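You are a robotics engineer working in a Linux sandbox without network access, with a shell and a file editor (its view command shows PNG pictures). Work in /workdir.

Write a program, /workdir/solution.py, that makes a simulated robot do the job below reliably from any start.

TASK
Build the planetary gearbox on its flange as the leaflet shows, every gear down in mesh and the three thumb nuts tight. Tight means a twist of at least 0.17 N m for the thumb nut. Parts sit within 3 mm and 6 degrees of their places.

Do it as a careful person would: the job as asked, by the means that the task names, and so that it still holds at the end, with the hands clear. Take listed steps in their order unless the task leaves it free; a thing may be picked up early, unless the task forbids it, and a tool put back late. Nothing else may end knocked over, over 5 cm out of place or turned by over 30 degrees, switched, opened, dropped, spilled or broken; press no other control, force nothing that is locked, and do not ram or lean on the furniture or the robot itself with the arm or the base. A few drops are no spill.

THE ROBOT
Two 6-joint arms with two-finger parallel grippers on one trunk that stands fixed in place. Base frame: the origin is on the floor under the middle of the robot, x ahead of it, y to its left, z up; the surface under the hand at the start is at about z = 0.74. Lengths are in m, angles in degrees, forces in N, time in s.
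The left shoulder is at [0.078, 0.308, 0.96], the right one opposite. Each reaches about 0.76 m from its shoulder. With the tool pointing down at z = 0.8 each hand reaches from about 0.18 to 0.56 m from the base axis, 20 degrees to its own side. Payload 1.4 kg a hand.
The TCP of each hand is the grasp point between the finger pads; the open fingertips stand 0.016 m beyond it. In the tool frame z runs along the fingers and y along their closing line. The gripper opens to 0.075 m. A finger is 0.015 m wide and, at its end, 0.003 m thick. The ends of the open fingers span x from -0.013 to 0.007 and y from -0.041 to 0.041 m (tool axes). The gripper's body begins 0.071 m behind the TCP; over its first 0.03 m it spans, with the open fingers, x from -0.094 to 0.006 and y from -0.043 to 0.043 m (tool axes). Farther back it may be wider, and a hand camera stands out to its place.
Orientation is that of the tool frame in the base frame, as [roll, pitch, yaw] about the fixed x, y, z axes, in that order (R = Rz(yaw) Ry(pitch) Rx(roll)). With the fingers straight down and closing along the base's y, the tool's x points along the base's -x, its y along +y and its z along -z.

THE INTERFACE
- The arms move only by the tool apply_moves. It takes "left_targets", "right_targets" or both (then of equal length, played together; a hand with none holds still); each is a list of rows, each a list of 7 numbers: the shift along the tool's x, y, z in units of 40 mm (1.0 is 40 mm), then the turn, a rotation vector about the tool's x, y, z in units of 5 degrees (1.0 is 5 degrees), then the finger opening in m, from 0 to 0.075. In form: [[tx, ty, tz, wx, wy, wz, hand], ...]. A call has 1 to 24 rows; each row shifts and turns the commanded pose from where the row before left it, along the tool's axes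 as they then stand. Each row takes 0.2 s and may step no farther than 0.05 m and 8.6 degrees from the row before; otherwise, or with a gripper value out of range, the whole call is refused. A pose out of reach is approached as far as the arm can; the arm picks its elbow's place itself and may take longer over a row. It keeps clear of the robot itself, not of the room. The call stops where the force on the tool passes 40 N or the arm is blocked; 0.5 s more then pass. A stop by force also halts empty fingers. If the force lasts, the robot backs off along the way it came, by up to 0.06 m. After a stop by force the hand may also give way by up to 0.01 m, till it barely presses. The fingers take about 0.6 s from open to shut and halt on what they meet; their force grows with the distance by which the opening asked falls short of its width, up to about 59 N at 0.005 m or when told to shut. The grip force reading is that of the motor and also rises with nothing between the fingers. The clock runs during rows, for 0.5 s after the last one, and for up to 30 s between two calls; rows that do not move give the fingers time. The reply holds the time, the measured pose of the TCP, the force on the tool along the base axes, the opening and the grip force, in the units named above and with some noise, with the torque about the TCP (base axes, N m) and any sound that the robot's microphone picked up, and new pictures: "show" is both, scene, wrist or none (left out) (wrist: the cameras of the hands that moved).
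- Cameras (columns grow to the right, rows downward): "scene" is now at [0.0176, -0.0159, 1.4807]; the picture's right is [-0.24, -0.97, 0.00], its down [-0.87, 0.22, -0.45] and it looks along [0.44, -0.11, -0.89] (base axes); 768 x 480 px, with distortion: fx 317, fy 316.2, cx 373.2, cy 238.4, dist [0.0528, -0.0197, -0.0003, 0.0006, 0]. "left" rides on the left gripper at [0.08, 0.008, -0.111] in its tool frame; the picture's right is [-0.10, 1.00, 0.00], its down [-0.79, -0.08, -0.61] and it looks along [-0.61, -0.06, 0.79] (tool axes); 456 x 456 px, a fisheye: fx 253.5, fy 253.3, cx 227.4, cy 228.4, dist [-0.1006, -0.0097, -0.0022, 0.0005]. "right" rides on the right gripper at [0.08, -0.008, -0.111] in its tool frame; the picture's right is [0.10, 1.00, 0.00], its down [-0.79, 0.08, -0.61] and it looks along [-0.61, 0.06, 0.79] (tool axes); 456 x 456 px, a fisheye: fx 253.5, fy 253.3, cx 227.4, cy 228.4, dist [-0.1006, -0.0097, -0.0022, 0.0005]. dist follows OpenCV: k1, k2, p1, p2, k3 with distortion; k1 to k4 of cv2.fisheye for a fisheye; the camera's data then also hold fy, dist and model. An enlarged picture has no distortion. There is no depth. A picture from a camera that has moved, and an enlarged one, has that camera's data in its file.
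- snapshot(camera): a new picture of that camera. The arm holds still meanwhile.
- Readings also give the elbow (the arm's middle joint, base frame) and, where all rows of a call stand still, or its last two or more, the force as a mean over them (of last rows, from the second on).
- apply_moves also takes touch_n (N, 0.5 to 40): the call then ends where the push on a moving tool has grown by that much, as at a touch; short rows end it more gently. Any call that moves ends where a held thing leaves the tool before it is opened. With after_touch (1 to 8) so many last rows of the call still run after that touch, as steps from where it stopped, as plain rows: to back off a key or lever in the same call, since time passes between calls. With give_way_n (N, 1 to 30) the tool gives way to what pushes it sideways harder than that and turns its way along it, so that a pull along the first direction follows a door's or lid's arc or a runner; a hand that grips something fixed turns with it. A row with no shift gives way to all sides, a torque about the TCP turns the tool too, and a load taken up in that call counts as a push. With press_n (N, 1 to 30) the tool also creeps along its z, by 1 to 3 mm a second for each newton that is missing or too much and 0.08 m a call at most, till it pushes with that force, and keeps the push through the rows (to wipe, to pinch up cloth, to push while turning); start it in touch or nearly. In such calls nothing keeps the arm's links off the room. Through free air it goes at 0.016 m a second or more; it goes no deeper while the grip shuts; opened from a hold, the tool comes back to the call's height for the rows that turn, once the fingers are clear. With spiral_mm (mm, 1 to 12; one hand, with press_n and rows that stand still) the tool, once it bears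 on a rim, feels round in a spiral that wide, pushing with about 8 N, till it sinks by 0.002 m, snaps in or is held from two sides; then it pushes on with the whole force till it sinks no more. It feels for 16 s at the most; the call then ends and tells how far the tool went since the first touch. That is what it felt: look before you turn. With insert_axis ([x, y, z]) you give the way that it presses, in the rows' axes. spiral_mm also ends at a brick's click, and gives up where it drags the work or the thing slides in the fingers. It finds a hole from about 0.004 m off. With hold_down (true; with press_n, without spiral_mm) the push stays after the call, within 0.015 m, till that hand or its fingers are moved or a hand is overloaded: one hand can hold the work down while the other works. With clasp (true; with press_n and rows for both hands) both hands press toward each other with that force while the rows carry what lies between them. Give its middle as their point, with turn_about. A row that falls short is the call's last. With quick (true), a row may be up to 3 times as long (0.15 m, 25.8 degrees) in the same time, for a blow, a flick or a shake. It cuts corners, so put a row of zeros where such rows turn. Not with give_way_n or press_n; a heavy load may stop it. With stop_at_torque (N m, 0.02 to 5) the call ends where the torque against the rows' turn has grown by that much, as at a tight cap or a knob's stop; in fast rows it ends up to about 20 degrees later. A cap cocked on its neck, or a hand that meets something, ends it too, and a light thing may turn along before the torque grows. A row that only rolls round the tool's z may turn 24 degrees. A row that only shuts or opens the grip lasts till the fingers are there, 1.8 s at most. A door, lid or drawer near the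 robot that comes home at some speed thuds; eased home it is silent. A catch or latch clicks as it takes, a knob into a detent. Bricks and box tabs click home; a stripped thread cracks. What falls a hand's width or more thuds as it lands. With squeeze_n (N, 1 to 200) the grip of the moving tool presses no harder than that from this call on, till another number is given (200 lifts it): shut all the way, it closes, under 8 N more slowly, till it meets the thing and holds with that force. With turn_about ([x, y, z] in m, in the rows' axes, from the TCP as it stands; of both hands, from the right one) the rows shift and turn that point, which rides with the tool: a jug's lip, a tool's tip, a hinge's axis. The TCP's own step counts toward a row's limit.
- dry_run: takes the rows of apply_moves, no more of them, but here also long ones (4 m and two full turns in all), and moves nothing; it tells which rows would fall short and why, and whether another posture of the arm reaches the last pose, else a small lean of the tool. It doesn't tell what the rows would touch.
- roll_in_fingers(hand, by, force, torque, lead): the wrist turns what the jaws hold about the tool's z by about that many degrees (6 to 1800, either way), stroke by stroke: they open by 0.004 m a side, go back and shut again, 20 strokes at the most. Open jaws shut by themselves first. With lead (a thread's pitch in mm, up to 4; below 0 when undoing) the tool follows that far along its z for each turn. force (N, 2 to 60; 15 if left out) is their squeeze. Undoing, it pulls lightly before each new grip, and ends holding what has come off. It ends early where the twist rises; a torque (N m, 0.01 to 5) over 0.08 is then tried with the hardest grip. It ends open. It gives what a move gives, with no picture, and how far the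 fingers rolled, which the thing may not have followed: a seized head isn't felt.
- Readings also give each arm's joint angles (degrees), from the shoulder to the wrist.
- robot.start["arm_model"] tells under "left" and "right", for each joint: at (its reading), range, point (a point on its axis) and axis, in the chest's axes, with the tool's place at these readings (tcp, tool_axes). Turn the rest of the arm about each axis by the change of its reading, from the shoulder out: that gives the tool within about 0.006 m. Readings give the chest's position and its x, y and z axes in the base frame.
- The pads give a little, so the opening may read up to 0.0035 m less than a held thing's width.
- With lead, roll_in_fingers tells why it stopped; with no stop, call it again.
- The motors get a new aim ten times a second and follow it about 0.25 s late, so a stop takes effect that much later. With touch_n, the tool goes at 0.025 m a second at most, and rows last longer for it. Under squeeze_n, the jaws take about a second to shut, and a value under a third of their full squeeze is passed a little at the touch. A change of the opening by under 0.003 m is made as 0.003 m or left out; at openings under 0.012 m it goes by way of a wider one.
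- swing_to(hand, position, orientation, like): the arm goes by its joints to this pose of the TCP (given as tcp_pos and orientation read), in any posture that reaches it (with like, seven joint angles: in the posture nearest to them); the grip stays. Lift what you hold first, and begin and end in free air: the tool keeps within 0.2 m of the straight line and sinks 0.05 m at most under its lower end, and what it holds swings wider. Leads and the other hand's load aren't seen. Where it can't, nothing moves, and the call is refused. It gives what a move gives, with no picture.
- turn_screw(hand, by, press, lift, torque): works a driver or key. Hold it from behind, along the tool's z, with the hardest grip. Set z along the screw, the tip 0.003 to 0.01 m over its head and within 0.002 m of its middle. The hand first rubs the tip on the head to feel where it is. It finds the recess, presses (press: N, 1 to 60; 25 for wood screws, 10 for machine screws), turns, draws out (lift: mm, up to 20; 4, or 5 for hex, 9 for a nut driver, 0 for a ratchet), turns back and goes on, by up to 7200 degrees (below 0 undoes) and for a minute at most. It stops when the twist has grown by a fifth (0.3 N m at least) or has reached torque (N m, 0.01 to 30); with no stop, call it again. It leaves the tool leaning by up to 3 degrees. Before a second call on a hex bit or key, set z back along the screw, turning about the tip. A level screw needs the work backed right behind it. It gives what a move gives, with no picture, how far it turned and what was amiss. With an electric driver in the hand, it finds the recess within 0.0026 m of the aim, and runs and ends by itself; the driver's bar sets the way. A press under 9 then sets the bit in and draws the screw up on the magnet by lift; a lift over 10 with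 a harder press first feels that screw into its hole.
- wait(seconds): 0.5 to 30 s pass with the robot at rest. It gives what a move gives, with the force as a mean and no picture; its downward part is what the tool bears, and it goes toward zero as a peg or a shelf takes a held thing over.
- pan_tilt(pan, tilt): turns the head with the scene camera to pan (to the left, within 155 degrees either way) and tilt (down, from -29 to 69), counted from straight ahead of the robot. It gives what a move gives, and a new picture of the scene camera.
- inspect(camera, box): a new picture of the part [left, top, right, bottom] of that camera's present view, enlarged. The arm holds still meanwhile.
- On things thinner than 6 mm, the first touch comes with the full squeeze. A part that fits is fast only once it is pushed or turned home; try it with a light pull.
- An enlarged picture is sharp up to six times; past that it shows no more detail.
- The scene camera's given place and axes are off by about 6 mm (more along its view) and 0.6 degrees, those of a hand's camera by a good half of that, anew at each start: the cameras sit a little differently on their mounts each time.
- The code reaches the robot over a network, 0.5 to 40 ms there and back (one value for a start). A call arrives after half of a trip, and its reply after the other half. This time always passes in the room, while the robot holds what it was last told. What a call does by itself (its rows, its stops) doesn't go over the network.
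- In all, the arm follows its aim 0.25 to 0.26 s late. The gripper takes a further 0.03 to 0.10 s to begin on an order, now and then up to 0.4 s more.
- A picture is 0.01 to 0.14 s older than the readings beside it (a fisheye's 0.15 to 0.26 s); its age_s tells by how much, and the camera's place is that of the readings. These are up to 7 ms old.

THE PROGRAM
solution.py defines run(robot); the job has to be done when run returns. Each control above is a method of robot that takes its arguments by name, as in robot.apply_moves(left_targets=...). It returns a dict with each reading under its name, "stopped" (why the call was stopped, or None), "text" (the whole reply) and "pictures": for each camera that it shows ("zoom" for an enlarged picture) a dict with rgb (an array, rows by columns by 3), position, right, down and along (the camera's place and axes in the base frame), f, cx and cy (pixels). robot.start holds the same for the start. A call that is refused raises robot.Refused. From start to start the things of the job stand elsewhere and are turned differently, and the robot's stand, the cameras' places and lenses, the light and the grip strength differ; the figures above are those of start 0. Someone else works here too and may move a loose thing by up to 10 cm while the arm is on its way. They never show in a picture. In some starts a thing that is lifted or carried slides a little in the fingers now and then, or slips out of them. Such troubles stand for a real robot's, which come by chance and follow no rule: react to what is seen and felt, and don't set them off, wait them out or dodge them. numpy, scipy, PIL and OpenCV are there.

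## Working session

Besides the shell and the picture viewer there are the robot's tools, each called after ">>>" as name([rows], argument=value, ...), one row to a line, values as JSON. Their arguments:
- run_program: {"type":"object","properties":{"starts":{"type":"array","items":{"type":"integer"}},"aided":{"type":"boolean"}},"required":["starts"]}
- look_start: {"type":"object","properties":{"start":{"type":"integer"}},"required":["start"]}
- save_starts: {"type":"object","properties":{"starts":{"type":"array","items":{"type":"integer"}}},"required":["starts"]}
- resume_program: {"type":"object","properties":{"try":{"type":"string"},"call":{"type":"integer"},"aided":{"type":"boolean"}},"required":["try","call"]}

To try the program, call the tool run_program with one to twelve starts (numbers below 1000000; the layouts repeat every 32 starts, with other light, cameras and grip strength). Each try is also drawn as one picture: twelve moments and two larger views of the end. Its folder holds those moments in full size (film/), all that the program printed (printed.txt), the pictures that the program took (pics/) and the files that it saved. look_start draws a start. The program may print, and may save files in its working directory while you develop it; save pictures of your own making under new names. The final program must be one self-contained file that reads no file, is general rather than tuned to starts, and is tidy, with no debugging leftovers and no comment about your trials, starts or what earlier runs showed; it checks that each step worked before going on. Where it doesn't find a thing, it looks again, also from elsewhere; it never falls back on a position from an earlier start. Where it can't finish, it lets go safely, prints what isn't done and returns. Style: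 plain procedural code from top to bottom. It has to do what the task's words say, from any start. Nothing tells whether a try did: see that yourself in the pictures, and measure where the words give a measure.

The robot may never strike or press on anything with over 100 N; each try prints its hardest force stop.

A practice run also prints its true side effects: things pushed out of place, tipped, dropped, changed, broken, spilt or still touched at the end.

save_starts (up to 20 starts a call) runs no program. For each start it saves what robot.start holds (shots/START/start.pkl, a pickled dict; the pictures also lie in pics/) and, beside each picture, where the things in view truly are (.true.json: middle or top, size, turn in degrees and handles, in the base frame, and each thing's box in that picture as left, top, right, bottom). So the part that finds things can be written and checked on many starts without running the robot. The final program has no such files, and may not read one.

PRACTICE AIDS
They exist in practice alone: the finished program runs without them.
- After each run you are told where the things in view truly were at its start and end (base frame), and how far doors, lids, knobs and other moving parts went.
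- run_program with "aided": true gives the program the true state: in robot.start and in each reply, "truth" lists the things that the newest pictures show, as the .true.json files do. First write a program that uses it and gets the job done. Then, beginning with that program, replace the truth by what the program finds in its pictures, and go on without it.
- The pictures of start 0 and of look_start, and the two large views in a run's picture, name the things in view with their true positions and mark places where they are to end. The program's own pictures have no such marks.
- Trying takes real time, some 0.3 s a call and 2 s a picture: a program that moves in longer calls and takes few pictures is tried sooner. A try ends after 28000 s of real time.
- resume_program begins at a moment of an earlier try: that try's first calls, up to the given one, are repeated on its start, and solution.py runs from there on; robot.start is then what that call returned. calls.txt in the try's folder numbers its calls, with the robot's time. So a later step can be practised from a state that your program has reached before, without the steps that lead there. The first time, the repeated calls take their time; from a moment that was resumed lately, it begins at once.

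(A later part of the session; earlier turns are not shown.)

```bash
cd /workdir && cat src/70_handle.py
```

```text
# ---------------------------------------------------------------- taking, moving and putting down

def allowed(across, height, tilt, yaw):
    return np.array([across, across, height, tilt * DEG, tilt * DEG, yaw * DEG])


def set_grip(arm, opening):
    """Moves the fingers and waits till they are still."""
    relax(arm, 5, opening)
    for _ in range(3):
        if abs(arm["width"] - opening) < 1.5 or (opening == 0 and arm["squeeze"] > 25):
            break
        relax(arm, 3)


def rise(arm, height):
    for share in (1, 0.7, 0.4, 0.2):
        if go_straight(arm, shifted(tool_now(arm), share * height * UP), 9):
            break
    relax(arm)


def forget(thing):
    """Notes that a part has to be looked for anew, first round where it was last."""
    for arm in arms.values():
        if arm["held"] is thing:
            thing["T"], arm["held"] = true_pose(arm, arm["a moment ago"]) @ arm["hold"], None
    if thing["kind"] != "flange":
        things[:] = [other for other in things if other is not thing]
        work["lost"].append(thing)
        scene["empty"] += [(thing["kind"], middle_of(thing))] * (thing["where"] in ("table", "work"))


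def lose(thing, why):
    forget(thing)
    raise RuntimeError(f"the {thing['kind']} {why}")


def stands(thing):
    return thing["where"] == "table" and tilt_of(thing["T"]) < DEG


def turned_over(kind, T):
    return T @ frame(2 * WAIST[kind] * UP, np.diag([1, -1, -1]))


def fit_closely(view, kind, T, radius, bodies):
    """Fits a part that lies about at T, trying it with either face up, turned about its axis and tipped a little."""
    group, loose, waist, fits = [(SHAPES[kind], np.eye(4))], allowed(8, 5, 10, 10), frame(WAIST[kind] * UP), []
    for U, handicap in ((T, 0), (turned_over(kind, T), 0.02))[:1 if kind == "planet" else 2]:
        poses = spun(U, PERIOD.get(kind, 0) / 2 * DEG, min(7.5 * DEG, 3.5 / SIZE[kind]))
        U = search([view], group, poses, disc_of_shifts(radius, 2), 2, loose, bodies, 4)[0]
        for tip in [np.zeros(3)] + [polar(12 * DEG, way) for way in np.arange(4) * 90 * DEG]:
            V = U @ waist @ frame(R=turn(tip)) @ inverse(waist)
            V, support, _ = refine([view], group, V, V, loose, bodies, 2.5)
            fits.append(((support - handicap - 0.35) * len(visible_edges(view, group, V, bodies)[0]) ** 0.5, V))
    U = max(fits, key=lambda fit: fit[0])[1]
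    U, support, _ = refine([view], group, U, U, loose, bodies)
    return (turned_over(kind, U) if kind == "planet" and U[2, 2] < -0.1 else U), support


def find_loose(arm, thing):
    """Measures a thing that is not held, whether it stands on the table or not. Returns its pose as the hand sees it."""
    kind = thing["kind"]
    if stands(thing):
        view = locate(arm, thing, 8 if arm["landmark"] is thing else 14) or locate(arm, thing, 35)
        if view is None:
            lose(thing, "is not where it was")
        if kind in ("ring", "nut", "bush"):
            faces = (view["seen at"], turned_over(kind, view["seen at"]))
            up, down = (refine([view], group_of(thing), U, U, allowed(3, 3, 2, 5), neighbours(thing))[1] for U in faces)
            trace("FACE", up, down)  #DBG
            if down > up + (0.04 if kind == "ring" else -0.06):
                thing["T"] = resting_pose(kind, thing["T"][:3, 3], turned_over(kind, thing["T"])[:3, :3])
                raise RuntimeError(f"the {kind} lies upside down")
        return level(view["seen at"]) @ frame((view["seen at"][2, 3] - TABLE) * UP)
    view = look(arm, middle_of(thing), max(SIZE[kind], HEIGHT[kind] * 0.6) + 14)
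    T, support = fit_closely(view, kind, thing["T"], 12, neighbours(thing))
    period = PERIOD.get(kind, 0.01) * DEG
    T = T @ upright(yaw=round(yaw_of(inverse(T) @ thing["T"]) / period) * period)
    trace("find", thing["kind"], support, difference(T, thing["T"]) / SC, "tilt", tilt_of(T) / DEG)  #DBG
    trace_fit(view, group_of(thing), T, neighbours(thing), support, "find")  #DBG
    if support < LEAST_SUPPORT:
        lose(thing, "is not where it was")
    thing["T"] = T
    return T


def above(arm, T, thing, gap):
    """The pose T raised till the fingertips are gap higher than a thing's top, or as far as the arm can."""
    top = apply(thing["T"], SHAPES[thing["kind"]]["skin"])[:, 2].max()
    lift = top + gap - apply(T, PAD)[2]
    for inward in range(0, 100, 10):
        U = shifted(T, lift * UP - polar(inward, bearing(arm, T[:3, 3])))
        if reachable(arm, U) is not None:
            return U
    raise RuntimeError(f"the {thing['kind']} is out of reach")


def close_on(arm, thing, G):
    """Brings the open fingers round a thing at the grip G and shuts them."""
    kind = thing["kind"]
    roomy = clearance(thing["T"] @ G, opening_for(kind, 8, G), obstacles(thing["T"][:3, 3])) > 5
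    opening = opening_for(kind, 8 if roomy else min(5, room_round(thing)), G)
    travel(arm, above(arm, thing["T"] @ G, thing, 12), opening)
    tilt = tilt_of(thing["T"])
    seen_at = find_loose(arm, thing)
    if abs(tilt_of(seen_at) - tilt) > 20 * DEG:
        raise RuntimeError(f"the {kind} lies otherwise than it seemed")
    T = seen_at @ G
    if norm((T - tool_now(arm))[:2, 3]) > 2.5:
        go_straight(arm, above(arm, T, thing, 7), 8)
    if not go_straight(arm, T, 6):
        raise RuntimeError(f"the hand could not get down to the {kind}")
    relax(arm)
    if tool_now(arm)[2, 3] - T[2, 3] < 8:
        settle(arm, T, PAD, allowed(1.8, 1.1, 1.2, 3))
    if tool_now(arm)[2, 3] - T[2, 3] > 4:
        raise RuntimeError(f"the fingers landed on something by the {kind}")
    set_grip(arm, 0)
    trace("grip", kind, "width", arm["width"], "squeeze", arm["squeeze"], difference(tool_now(arm), T) / SC)  #DBG
    if abs(arm["width"] - width_at(kind, G)) > 4:
        set_grip(arm, max(opening, min(OPEN, arm["width"] + 6)))
        raise RuntimeError(f"the fingers did not close on the {kind}")
    return seen_at


def take(arm, thing, G):
    seen_at = close_on(arm, thing, G)
    # The pads draw the part to the middle between them and set it parallel to them.
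    off = inverse(tool_now(arm)) @ seen_at @ G
    arm["hold"] = frame((off[0, 3], 0, off[2, 3]), turn((0, turn_vector(off[:3, :3])[1], 0))) @ inverse(G)
    height = max(30, STUD_TOP + 8 - apply(seen_at, SHAPES[thing["kind"]]["skin"])[:, 2].min() + TABLE) if thing["where"] == "work" else 30
    arm["held"], arm["landmark"], thing["where"] = thing, None, "hand"
    rise(arm, height)
    check_hold(arm)


def check_grip(arm):
    if arm["width"] < EMPTY:
        lose(arm["held"], "slipped out of the fingers")


def check_hold(arm):
    """Measures how the held part sits in the fingers. Returns whether it could be made out."""
    check_grip(arm)
    thing, tool = arm["held"], tool_now(arm)
    kind = thing["kind"]
    thing["T"] = before = tool @ arm["hold"]
    view = look(arm, middle_of(thing), max(SIZE[kind], HEIGHT[kind] * 0.6) + 6)
    view = dict(view, blockers=view["blockers"][:1])
    others = neighbours(thing)
    T, support, _ = search([view], group_of(thing), spun(before, 2 * DEG, 2 * DEG), disc_of_shifts(2.5, 0.8), 0.8, allowed(2, 2, 2, 4), others, tries=2)
    if support < LEAST_SUPPORT + 0.15:
        pivot = tool @ frame(PAD - 5 * UP)
        poses = [U for a in np.arange(-20, 21, 5) * DEG for U in spun(pivot @ frame(R=turn((0, a, 0))) @ inverse(pivot) @ before, 10 * DEG * (kind in PERIOD), 5 * DEG)]
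        wide = search([view], group_of(thing), poses, disc_of_shifts(8, 1.6, (-6, -3, 0, 3)), 1.6, allowed(4, 3, 4, 5), others, tries=4)
        T, support = wide[:2] if wide[1] > support + 0.03 else (T, support)
    if kind not in PERIOD:
        T = T @ upright(yaw=yaw_of(inverse(T) @ before))
    trace("hold", kind, "sup", support, "change", difference(T, before) / SC, "tilt", tilt_of(T) / DEG)  #DBG
    trace_fit(view, group_of(thing), T, others, support, "hold")  #DBG
    if support > LEAST_SUPPORT - 0.1:
        thing["T"], arm["hold"] = T, inverse(tool) @ T
    return support > LEAST_SUPPORT - 0.1


def lower(arm, T, stride, swing=None, entry=np.inf):
    """Lowers the hand toward T stride by stride, pressing lightly where it is held up. Returns how far above T it ends.

    With swing it also wiggles the held part there, round in a circle and so far about its axis; less so at the entry's height."""
    stuck = 0
    while True:
        check_grip(arm)
        left = tool_now(arm)[2, 3] - T[2, 3]
        if left < 0.5 or (left < 2.3 and stuck) or stuck >= (2 if swing is None else 3 if left > entry - 2 else 5):
            return left
        goal = shifted(T, max(left - (min(5 + stuck, 7) if stuck else stride), -3.5) * UP)
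        path = straight_path(arm, shifted(T, left * UP), goal, arm["now"], 4)
        if path and stuck > 1:
            for a in np.arange(10) * 45 * DEG:
                d = np.r_[polar(1.0, a), 0, 0, swing * np.sin(a)] * stuck * (a < 400 * DEG)
                q = joints_for(arm, nudged(goal @ arm["hold"], d) @ inverse(arm["hold"]), path[-1])
                path += [] if q is None else [q, q]
        if path is None or drive(arm, path, free=False):
            raise RuntimeError("the hand was stopped on its way down")
        gained = left - (tool_now(arm)[2, 3] - T[2, 3])
        stuck = stuck + 1 if gained < 0.45 * min(stride, left + 1, 5) else 0
        trace("   lower", "left", float(left - gained), "stuck", stuck, difference(tool_now(arm) @ arm["hold"], T @ arm["hold"])[[0, 1, 3, 4, 5]] / SC[[0, 1, 3, 4, 5]], "F", arm["force"])  #DBG


def let_go(arm, where, room):
    thing = arm["held"]
    thing["T"], thing["where"], arm["held"] = tool_now(arm) @ arm["hold"], where, None
    set_grip(arm, opening_for(thing["kind"], room))
    return thing


def put_down(arm, S):
    kind = arm["held"]["kind"]
    travel(arm, shifted(S @ inverse(arm["hold"]), 22 * UP))
    known = check_hold(arm)
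    T = S @ inverse(arm["hold"])
    if reachable(arm, T) is None or lowest(T, arm["width"]) < 0.5:
        T = shifted(tool_now(arm), -min(lowest(tool_now(arm), arm["width"]) - 1, apply(arm["held"]["T"], SHAPES[kind]["skin"])[:, 2].min() - TABLE) * UP)
    go_straight(arm, shifted(T, (9 if known else 18) * UP), 6)
    lower(arm, shifted(T, -10 * UP), 6)
    relax(arm)
    thing = let_go(arm, "table", 6)
    thing["T"] = level(S) if tilt_of(S) < LEEWAY[kind] * DEG else S
    rise(arm, HEIGHT[kind] - GRIP[kind][2] + 20)
    find_loose(arm, thing)


def set_aside(arm):
    """Puts what the hand holds down at a free place, upright if the hand can lean that far."""
    thing = arm["held"]
    check_hold(arm)
    G = inverse(arm["hold"])
    lean = np.arctan2(-G[2, 0], -G[2, 2])
    for share in (1, 0.5, 0):
        for _, p in free_places(thing):
            points = obstacles(p)
            for twist in np.array([0, 30, -30, 60, -60, 90, -90]) * DEG:
                S = resting_pose(thing["kind"], p, (tool_pose(p, bearing(arm, p) + twist, share * lean) @ arm["hold"])[:3, :3])
                T = shifted(S @ G, np.clip(2 - lowest(S @ G, OPEN), 0, 5) * UP)
                if pose_cost(arm, T, opening_for(thing["kind"], 6), points, {}) < 10 and can_work_at(arm, T, 30):
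                    return put_down(arm, S)
    raise RuntimeError(f"no free place was found for the {thing['kind']}")


def look_first(arm, thing, G):
    travel(arm, above(arm, thing["T"] @ G, thing, 35), OPEN)
    find_loose(arm, thing)


def shift_thing(thing):
    """Moves a thing to a free place from which it can better be built in."""
    def plan(hands):
        seats = [(cost, upright(*p, yaw + yaw_of(thing["T"]))) for cost, p in free_places(thing) for yaw in np.arange(0, 360, 30) * DEG]
        found = tilt_of(thing["T"]) < 15 * DEG and plan_transfer(thing, seats, MOVING_LEANS, False, hands)
        for brush in (0, 1, 5, 9):
            found = found or plan_righting(thing, hands, brush)
        if found is None:
            lose(thing, "can't be got at")
        return found
    arm, G, _ = plan(HANDS)
    look_first(arm, thing, G)
    arm, G, S = plan([arm["hand"]])
    trace("SHIFT", thing["kind"], arm["hand"], thing["T"][:2, 3], "to", S[:2, 3], "lean", tilt_of(G @ frame(R=POINTING_DOWN)) / DEG, "tilt", tilt_of(thing["T"]) / DEG, "to", tilt_of(S) / DEG)  #DBG
    take(arm, thing, G)
    put_down(arm, S)
    thing["moves"] = thing.get("moves", 0) + 1


def draw_flange():
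    """Draws the flange over the table to the work spot by its foremost stud."""
    flange, options, known = the("flange")[0], [], {}
    way, points = (work["spot"] - flange["T"][:3, 3]), obstacles(flange["T"][:3, 3])
    for arm in arms.values():
        for G, lean in grips("flange", MOVING_LEANS, False):
            G = shifted(G, STAGE_HEIGHT * len(the("ring", "stack")) * UP + HEIGHT["cover"] / 2 * len(the("cover", "stack")) * UP)
            T = flange["T"] @ G
            ahead = unit(way[:2]) @ unit((apply(T, PAD) - flange["T"][:3, 3])[:2])
            cost = pose_cost(arm, T, opening_for("flange", 8), points, known) + 6 * (1 - ahead) + (lean / (30 * DEG)) ** 2 + whim()
            options.append((cost + 2 * (1 - abs(np.cos(heading_of(T) - np.arctan2(way[1], way[0])))), arm["hand"], G))
    for cost, hand, G in sorted(options, key=lambda option: option[0]):
        arm = arms[hand]
        if cost == np.inf:
            raise RuntimeError("the flange is out of reach")
        if can_work_at(arm, flange["T"] @ G, 90) and reachable(arm, shifted(flange["T"] @ G, unit(way) * min(norm(way), 90))) is not None:
            break
    trace("DRAW", hand, flange["T"][:2, 3], "to", work["spot"][:2], "lean", tilt_of(G @ frame(R=POINTING_DOWN)) / DEG)  #DBG
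    close_on(arm, flange, G)
    held_at = tool_now(arm)
    for _ in range(int(norm(way) / 30) + 3):
        way, begin = work["spot"] - flange["T"][:3, 3], tool_now(arm)
        stud = apply(begin, PAD) - flange["T"][:3, 3]
        if norm(way) < 22 or abs(way[:2] @ unit(stud[:2])) < 6:
            break
        goal = frame(np.r_[begin[:2, 3] + (unit(way) * min(norm(way), 40))[:2], held_at[2, 3]], held_at[:3, :3])
        arrived = pull_to(arm, goal)
        move_thing(flange, shifted(flange["T"], (tool_now(arm) - begin)[:3, 3] * [1, 1, 0]))
        fit_drawn_flange(arm, flange)
        if not arrived:
            break
    relax(arm, 4)
    regain_aim(arm)
    set_grip(arm, opening_for("flange", 8))
    rise(arm, STUD_TOP - GRIP["flange"][1] + 15)
    set_landmark(arm, flange, 8, 10 * DEG)
    find_loose(arm, flange)


def pull_to(arm, T):
    """Moves toward T against a load, letting the aim run ahead of the joints by as much as it takes. Returns whether it got there."""
    most, distances = np.array([5, 6, 8, 20, 20, 10]) * DEG, [np.inf] * 10
    for _ in range(18):
        left = difference(T, tool_now(arm))
        distances.append(norm(left[:2]))
        if distances[-1] < 4:
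            return True
        if distances[-11] - distances[-1] < 2:
            break
        left[:2] *= min(1, 9 / norm(left[:2]))
        q = joints_for(arm, nudged(tool_now(arm), left), arm["now"])
        if q is None:
            break
        aim = arm["now"] + (arm["aim"] + q - 2 * arm["now"]).clip(-most, most)
        if not clear_of_trunk(shifted(read_pose(arm, aim), [10, 0, 0])):
            break
        if send(arm, [(aim + arm["aim"]) / 2, aim, aim]):
            raise RuntimeError("the flange would not slide")
        trace("   pull", difference(T, tool_now(arm)) / SC, "lead", (arm["aim"] - arm["now"]) / DEG)  #DBG
    return False


def fit_drawn_flange(arm, flange):
    view = look(arm, middle_of(flange), 90)
    T, support, _ = search([view], group_of(flange), spun(flange["T"], 30 * DEG, 3.5 * DEG), disc_of_shifts(28, 3.5), 3.5, allowed(20, 4, 3, 20))
    trace("drawn", support, T[:3, 3], "tilt", tilt_of(T) / DEG)  #DBG
    trace_fit(view, group_of(flange), T, [], support)  #DBG
    if support > 0.45:
        move_thing(flange, level(T))
```

```bash
cd /workdir && cat src/80_build.py src/85_nuts.py
```

```text
# ---------------------------------------------------------------- building the gearbox

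STEPS = ["bush", "blue", "ring"] + ["planet"] * 3 + ["orange", "ring"] + ["planet"] * 3 + ["red", "cover"] + ["nut"] * 3
# The height of a part's underside above the table at home in the first stage (a nut's at the thread), and how deep it goes in.
HOME = {"bush": 10.4, "blue": 6.0, "ring": 20.0, "planet": 36.0, "orange": 38.0, "red": 62.0, "cover": 72.0, "nut": 92.0}
DEPTH = {"bush": 9.6, "blue": 22.0, "planet": 16.0, "orange": 16.0, "red": 18.0}
TURNS_FREELY = ("bush", "blue", "nut")
ORANGE_TEETH = 15 * DEG


def next_kind():
    return (STEPS + [None])[len(stack())]


def top_carrier():
    carriers = the("blue", "stack") + the("orange", "stack")
    return carriers[-1] if carriers else None


def meshed_planet(carrier, ring, third):
    """The pose of a planet on one of a carrier's pins with its teeth in the gaps of a ring's."""
    way, gap = yaw_of(carrier) + third, yaw_of(ring)
    return frame(apply(carrier, polar(PIN_RADIUS, third)) * [1, 1, 0] + (ring[2, 3] + HOME["planet"] - HOME["ring"]) * UP, turn((0, 0, 3 * gap - 2 * way)))


def seats_for(kind):
    """All poses in which the next part of this kind is at home, and how far above them it first meets the work."""
    F, rings = the("flange")[0]["T"], the("ring", "stack")
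    centre = shifted(F, HOME[kind] * UP)
    if kind == "planet":
        taken_pins = [planet["third"] for planet in the("planet", "stack") if planet["carrier"] is top_carrier()]
        homes = [meshed_planet(top_carrier()["T"], rings[-1]["T"], third) for third in THIRDS if third not in taken_pins]
    elif kind in ("orange", "red"):
        teeth = 4 * yaw_of(top_carrier()["T"]) - 3 * yaw_of(rings[-1]["T"]) + 15 * DEG - ORANGE_TEETH * (kind == "orange")
        homes = [upright(*top_carrier()["T"][:2, 3], centre[2, 3], teeth)]
    elif kind == "nut":
        studs = [centre @ frame(polar(STUD_RADIUS, third)) for third in THIRDS]
        homes = [S for S in studs if all(norm((S - nut["T"])[:2, 3]) > 20 for nut in the("nut", "stack"))]
    elif kind == "blue":
        homes = [upright(*the("bush")[0]["T"][:2, 3], centre[2, 3])]
    else:
        homes = [shifted(centre, STAGE_HEIGHT * len(rings) * (kind == "ring") * UP)]
    step = 10 if kind in TURNS_FREELY else 120 if kind in ("ring", "cover") else 30
    seats = [S @ upright(yaw=yaw * DEG) for S in homes for yaw in range(0, 360, step)]
    return seats, DEPTH.get(kind, TABLE + STUD_TOP - seats[0][2, 3])


def nearest_seat(kind, T):
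    seats, depth = seats_for(kind)
    S = min(seats, key=lambda S: norm((S - T)[:2, 3]) + abs(wrap(yaw_of(S) - yaw_of(T))) / DEG / 10)
    return (upright(*S[:3, 3], yaw_of(T)) if kind in TURNS_FREELY else S), depth


def see_work(arm, view=None):
    """Measures the flange and how the top carrier stands. Returns the view, and what takes the model's frame to the hand's."""
    flange = the("flange")[0]
    view = locate(arm, flange, 4 if arm["landmark"] is flange else 10, view) or locate(arm, flange, 30)
    if view is None:
        raise RuntimeError("the flange is not where it was")
    local = view["seen at"] @ inverse(flange["T"])
    carrier = top_carrier()
    if carrier and not the("cover", "stack"):
        planets = [planet for planet in the("planet", "stack") if planet["carrier"] is carrier]
        others = [(SHAPES[thing["kind"]], local @ thing["T"]) for thing in [flange] + stack() if not any(thing is own for own in [carrier] + planets)]
        group = [(SHAPES[carrier["kind"]], np.eye(4))] + [(HUB, inverse(carrier["T"]) @ planet["T"]) for planet in planets]
        fit, support, _ = search([view], group, spun(local @ carrier["T"], 24 * DEG, 2 * DEG), disc_of_shifts(1, 0.7), 0.8, allowed(0.5, 0.3, 0.4, 1.5), others, 2)
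        trace("   carrier", support, difference(inverse(local) @ fit, carrier["T"]) / SC)  #DBG
        trace_fit(view, group, fit, others, support)  #DBG
        if support > 0.4:
            fit = inverse(local) @ fit
            carrier["T"] = upright(*fit[:2, 3], carrier["T"][2, 3], yaw_of(fit))
            for planet in planets:
                planet["T"] = meshed_planet(carrier["T"], the("ring", "stack")[-1]["T"], planet["third"])
    return view, local


def aim_at_seat(arm, near):
    """Looks at the work and the held part. Returns the tool's pose with that part at home, the seat, and its depth."""
    thing = arm["held"]
    if not check_hold(arm):
        raise RuntimeError(f"the {thing['kind']} can't be made out in the fingers")
    local = see_work(arm)[1]
    S, depth = nearest_seat(thing["kind"], near)
    return local @ S @ inverse(arm["hold"]), S, depth


def over_work(arm, T):
    """The pose T raised till the hand and its load clear the studs, and drawn in if the arm can't get that high."""
    lift = max(0, STUD_TOP + 16 - lowest(T, arm["width"], load_boxes(arm))) * UP
    for inward in range(0, 100, 10):
        U = shifted(T, lift - polar(inward, bearing(arm, T[:3, 3])))
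        if reachable(arm, U) is not None:
            return U
    raise RuntimeError("the work is out of reach")


def line_up(arm, S, offset):
    """Brings the held part just over its seat, so that turning the shoulder alone takes it in. Returns as aim_at_seat."""
    T, S, depth = aim_at_seat(arm, S)
    underside = arm["hold"][:3, 3]
    for _ in range(4):
        entry = shifted(T, depth * UP + offset)
        q = joints_for(arm, entry, arm["now"])
        if q is None:
            raise RuntimeError("the work is out of reach")
        hover = true_pose(arm, q - np.eye(6)[1] * 5.5 / distance_from(arm, entry[:3, 3]))
        miss = difference(hover, tool_now(arm))
        if norm(miss[:2]) > 3 or abs(miss[2]) > 3 or norm(miss[3:]) > 2 * DEG:
            if miss[2] < -25:
                go_straight(arm, shifted(hover, -miss[2] * 0.8 * UP), 8, hold=0)
            if not go_straight(arm, hover, 7):
                raise RuntimeError("the hand could not get down to the work")
            relax(arm)
            T, S, depth = aim_at_seat(arm, S)
        elif settle(arm, entry, underside, allowed(0.45, 0.45, 0.9, 0.45 if arm["held"]["kind"] in ("ring", "cover") else 1.5), 1) > 2:
            T, S, depth = aim_at_seat(arm, S)
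        else:
            break
    return T, S, depth


def dip(arm, T):
    """Turns the shoulder alone till the tool would be as low as T."""
    drop = (tool_now(arm)[2, 3] - T[2, 3]) / -jacobian(arm, arm["now"])[2, 1]
    aims = [leading_aim(arm, arm["now"] + np.eye(6)[1] * drop * share, np.eye(6)[1]) for share in (0.2, 0.5, 0.8, 1, 1, 1)]
    if send(arm, aims):
        raise RuntimeError("the hand was stopped on its way down")


def note_built(thing, S):
    thing["T"], thing["where"] = S, "stack"
    if thing["kind"] == "planet":
        thing["carrier"] = top_carrier()
        thing["third"] = min(THIRDS, key=lambda third: norm((apply(top_carrier()["T"], polar(PIN_RADIUS, third)) - S[:3, 3])[:2]))
    things[:] = [other for other in things if other is not thing] + [thing]


def fit_in(arm, S):
    """Puts the held part on its seat and lets go."""
    kind = arm["held"]["kind"]
    travel(arm, over_work(arm, S @ inverse(arm["hold"])))
    felt = np.zeros(3)
    for offset in [np.zeros(3)] * 3 + [polar(0.8, way * DEG) for way in (0, 180, 90, 270)]:
        T, S, depth = line_up(arm, S, felt + offset)
        sight = (tool_now(arm) @ arm["mount"])[:3, 3] - (T @ arm["hold"])[:3, 3] - depth * UP
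        dip(arm, shifted(T, (depth - 3) * UP))
        trace("   dipped", float(tool_now(arm)[2, 3] - T[2, 3] - depth), difference(tool_now(arm) @ arm["hold"], T @ arm["hold"]) / SC)  #DBG
        left = lower(arm, T, 7 if depth < 25 else 12, (0.5 if kind in ("ring", "cover") else 2.5) * DEG, depth)
        trace("FIT", kind, "left", float(left), "of", float(depth))  #DBG
        if left < (4.5 if kind in ("planet", "orange", "red") else 2.5):
            break
        if abs(left - depth) < 3.5:
            # Pictures misjudge mostly the distance along the line of sight, and the height of the touch shows by how much.
            felt = sight / sight[2] * np.clip(left - depth + 0.2, -1.5, 1.8)
        relax(arm)
        go_straight(arm, shifted(T, (depth + 6) * UP), 6)
        relax(arm)
    else:
        raise RuntimeError(f"the {kind} would not go in")
    relax(arm)
    thing = let_go(arm, "work", 3.5)
    note_built(thing, S)
    go_straight(arm, shifted(T, 8 * UP), 5, hold=0)
    go_straight(arm, over_work(arm, T), 10)
    relax(arm)
    return thing


def check_seated(arm, thing):
    """Makes sure that a part that was just built in is down on its seat."""
    view, local = see_work(arm)
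    kind = thing["kind"]
    others = [(SHAPES[other["kind"]], local @ other["T"]) for other in the("flange") + stack() if other is not thing]
    poses = spun(local @ thing["T"], {"blue": 20, "orange": 16, "planet": 10, "red": 15}.get(kind, 0) * DEG, 4 * DEG)
    T, support, _ = search([view], group_of(thing), poses, disc_of_shifts(2.5, 1.2, np.arange(-3, 20.0, 1.5)), 1.2, allowed(1, 5, 1.5, 3), others)
    off = difference(inverse(local) @ T, thing["T"])
    trace("SEATED", kind, "sup", support, off / SC)  #DBG
    trace_fit(view, group_of(thing), T, others, support, "seated")  #DBG
    if support < LEAST_SUPPORT - 0.12:
        lose(thing, "is not in its place")
    if off[2] > 4.5:
        thing["T"], thing["where"] = inverse(local) @ T, "work"
        raise RuntimeError(f"the {kind} is not down in its place")
    thing["T"] = nudged(thing["T"], off * [1, 1, 0, 0, 0, kind in PERIOD])


def plan_building(kind, parts, hands=HANDS):
    seats, depth = seats_for(kind)
    for thing in parts:
        leans = BUILDING_LEANS if stands(thing) else (-16, -8) + BUILDING_LEANS
        plan = plan_transfer(thing, [(0, S) for S in seats], leans, True, hands, depth + 14)
        if plan:
            return (thing, *plan)
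    return None


def build_next():
    """Does one piece of the next step: builds its part in, or else moves it to where that can be done."""
    kind = next_kind()
    parts = the(kind, "work") or sorted(the(kind, "table"), key=lambda thing: min(distance_from(arm, thing["T"][:3, 3]) for arm in builders({"kind": kind})))
    if not parts:
        raise RuntimeError(f"no {kind} was found")
    plan = plan_building(kind, parts)
    if plan:
        thing, arm, G, _ = plan
        look_first(arm, thing, G)
        plan = plan_building(kind, [thing], [arm["hand"]])
        parts = [thing]
    if not plan or (whim() > 6.5 and stands(parts[0])):
        return shift_thing(parts[0])
    thing, arm, G, S = plan
    trace("BUILD", len(stack()), kind, arm["hand"], thing["T"][:2, 3], "lean", tilt_of(G @ frame(R=POINTING_DOWN)) / DEG, "twist", wrap(heading_of(S @ G) - bearing(arm, S[:3, 3])) / DEG)  #DBG
    take(arm, thing, G)
    check_seated(arm, fit_in(arm, S))


# ---------------------------------------------------------------- screwing the nuts down

PITCH, NUT_DOWN = 0.8, 87.0
FULL_TWIST = 105 * DEG
TIGHT = 0.3  # N m


def at_nut(arm, p, twist):
    """The tool's pose for turning the nut whose underside is at p, facing away from the arm's foot by twist."""
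    return tool_pose(p + 6.0 * UP, bearing(arm, p) + twist) @ frame(-PAD)


def stroke(arm, p, twist, to, press=0.0):
    """Turns the hand round the nut at p from one twist to another. Returns the reading of the torque against it."""
    path = [arm["now"]]
    for share in eased(int(abs(to - twist) / (7.5 * DEG))):
        path.append(joints_for(arm, at_nut(arm, p, twist + (to - twist) * share), path[-1]))
        if path[-1] is None:
            raise RuntimeError("a nut is out of reach")
    if drive(arm, path[1:], free=not press, press=press):
        raise RuntimeError("the hand was stopped at a nut")
    trace("   stroke %.0f" % ((to - twist) / DEG), (difference(tool_now(arm), at_nut(arm, p, to)) / SC)[[0, 1, 2, 5]], "lead", (arm["aim"] - arm["now"]) / DEG, "M", float(arm["moment"][2]), "F", arm["force"])  #DBG
    return arm["moment"][2]


def see_nut(arm, nut, p):
    """Finds a nut near p. Returns its place, and its height above the table, which the stud's tip in its bore shows."""
    view, group = look(arm, p + 8 * UP, 24), [(SHAPES["nut"], np.eye(4))]
    T, support, _ = search([view], group, [frame(p)], disc_of_shifts(10, 1), 1, allowed(4, 1, 0.7, 3))
    tip, tip_support, _ = search([view], [(TIP, np.eye(4))], [T @ frame(13.5 * UP)], np.outer(np.arange(-4, 4, 0.25), T[:3, 2]), 0.3,
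                                 allowed(0.15, 3, 0.1, 0.1), [(SHAPES["nut"], T)])
    trace_fit(view, group, T, [], support, "nut")  #DBG
    trace_fit(view, [(TIP, np.eye(4))], tip, [(SHAPES["nut"], T)], tip_support, "tip")  #DBG
    trace("NUT height", float(STUD_TOP - (inverse(T) @ tip)[2, 3]), "sup", support, tip_support, T[:3, 3] - p, [(t["centre"], t["yaw"]) for t in CUR["truth"] or [] if t["name"] == "gearbox flange"])  #DBG
    if support < 0.35 or tip_support < 0.45:
        lose(nut, "can't be made out on its stud")
    return T[:3, 3], STUD_TOP - (inverse(T) @ tip)[2, 3]


def tighten(arm, p, friction):
    """Turns the gripped nut in small steps, bearing down so that the gearbox stays put. Returns the last twist, and whether it got tight."""
    twist, torques = FULL_TWIST, [0.0]
    while twist > -FULL_TWIST + 12 * DEG and min(torques[-2:]) < TIGHT:
        step = (12 if max(torques[-2:]) < 0.09 else 4) * DEG
        torques.append(stroke(arm, p, twist, twist - step, np.clip(10 + 35 * max(torques), 10, 19)) - friction)
        twist -= step
    return twist, min(torques[-2:]) >= TIGHT


def screw_down(nut):
    """Runs a nut down its thread stroke by stroke, and tightens it."""
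    p = nut["T"][:3, 3]
    able = [arm for arm in arms.values() if all(can_work_at(arm, at_nut(arm, p, twist), 8, 0) for twist in (-FULL_TWIST, 0, FULL_TWIST))]
    if not able:
        raise RuntimeError("a nut is out of reach")
    arm = min(able, key=lambda arm: abs(distance_from(arm, p) - 350))
    trace("SCREW", arm["hand"], p, float(distance_from(arm, p)))  #DBG
    travel(arm, over_work(arm, at_nut(arm, p, FULL_TWIST)), opening_for("nut", 10))
    p = apply(see_work(arm)[1], nut["T"][:3, 3])
    floor = p[2] - (nut["T"][2, 3] - TABLE)
    if not go_straight(arm, at_nut(arm, p, FULL_TWIST), 6):
        raise RuntimeError("the hand could not get down to a nut")
    readings = nut.setdefault("readings", [])
    for _ in range(20):
        relax(arm)
        p, height = see_nut(arm, nut, p)
        p[2], nut["T"][2, 3] = floor + height, TABLE + height
        if nut.get("tight"):
            break
        settle(arm, at_nut(arm, p, FULL_TWIST), PAD, allowed(1.2, 1.6, 0.9, 4))
        set_grip(arm, 0)
        if abs(arm["width"] - GRIP["nut"][3]) > 4:
            raise RuntimeError("the fingers did not close on a nut")
        friction = np.median(readings) if len(readings) > 2 else 0.1
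        if height < NUT_DOWN + 0.45 or (readings and readings[-1] > friction + 0.14):
            twist, nut["tight"] = tighten(arm, p, friction)
        else:
            twist = max(-FULL_TWIST, FULL_TWIST - (height - NUT_DOWN - 0.2) / PITCH * 2 * np.pi)
            readings.append(stroke(arm, p, FULL_TWIST, twist, 8))
        relax(arm)
        regain_aim(arm)
        set_grip(arm, opening_for("nut", 10))
        p = np.r_[apply(tool_now(arm), PAD)[:2], p[2]]
        if not nut.get("tight"):
            stroke(arm, p, twist, FULL_TWIST)
    rise(arm, 35)
    set_landmark(arm, the("flange")[0], 6, 8 * DEG)
    if not nut.get("tight"):
        raise RuntimeError("a nut would not get tight")
    if height > NUT_DOWN + 1.5:
        nut["tight"] = False
        raise RuntimeError("a nut jams before it is down")
```

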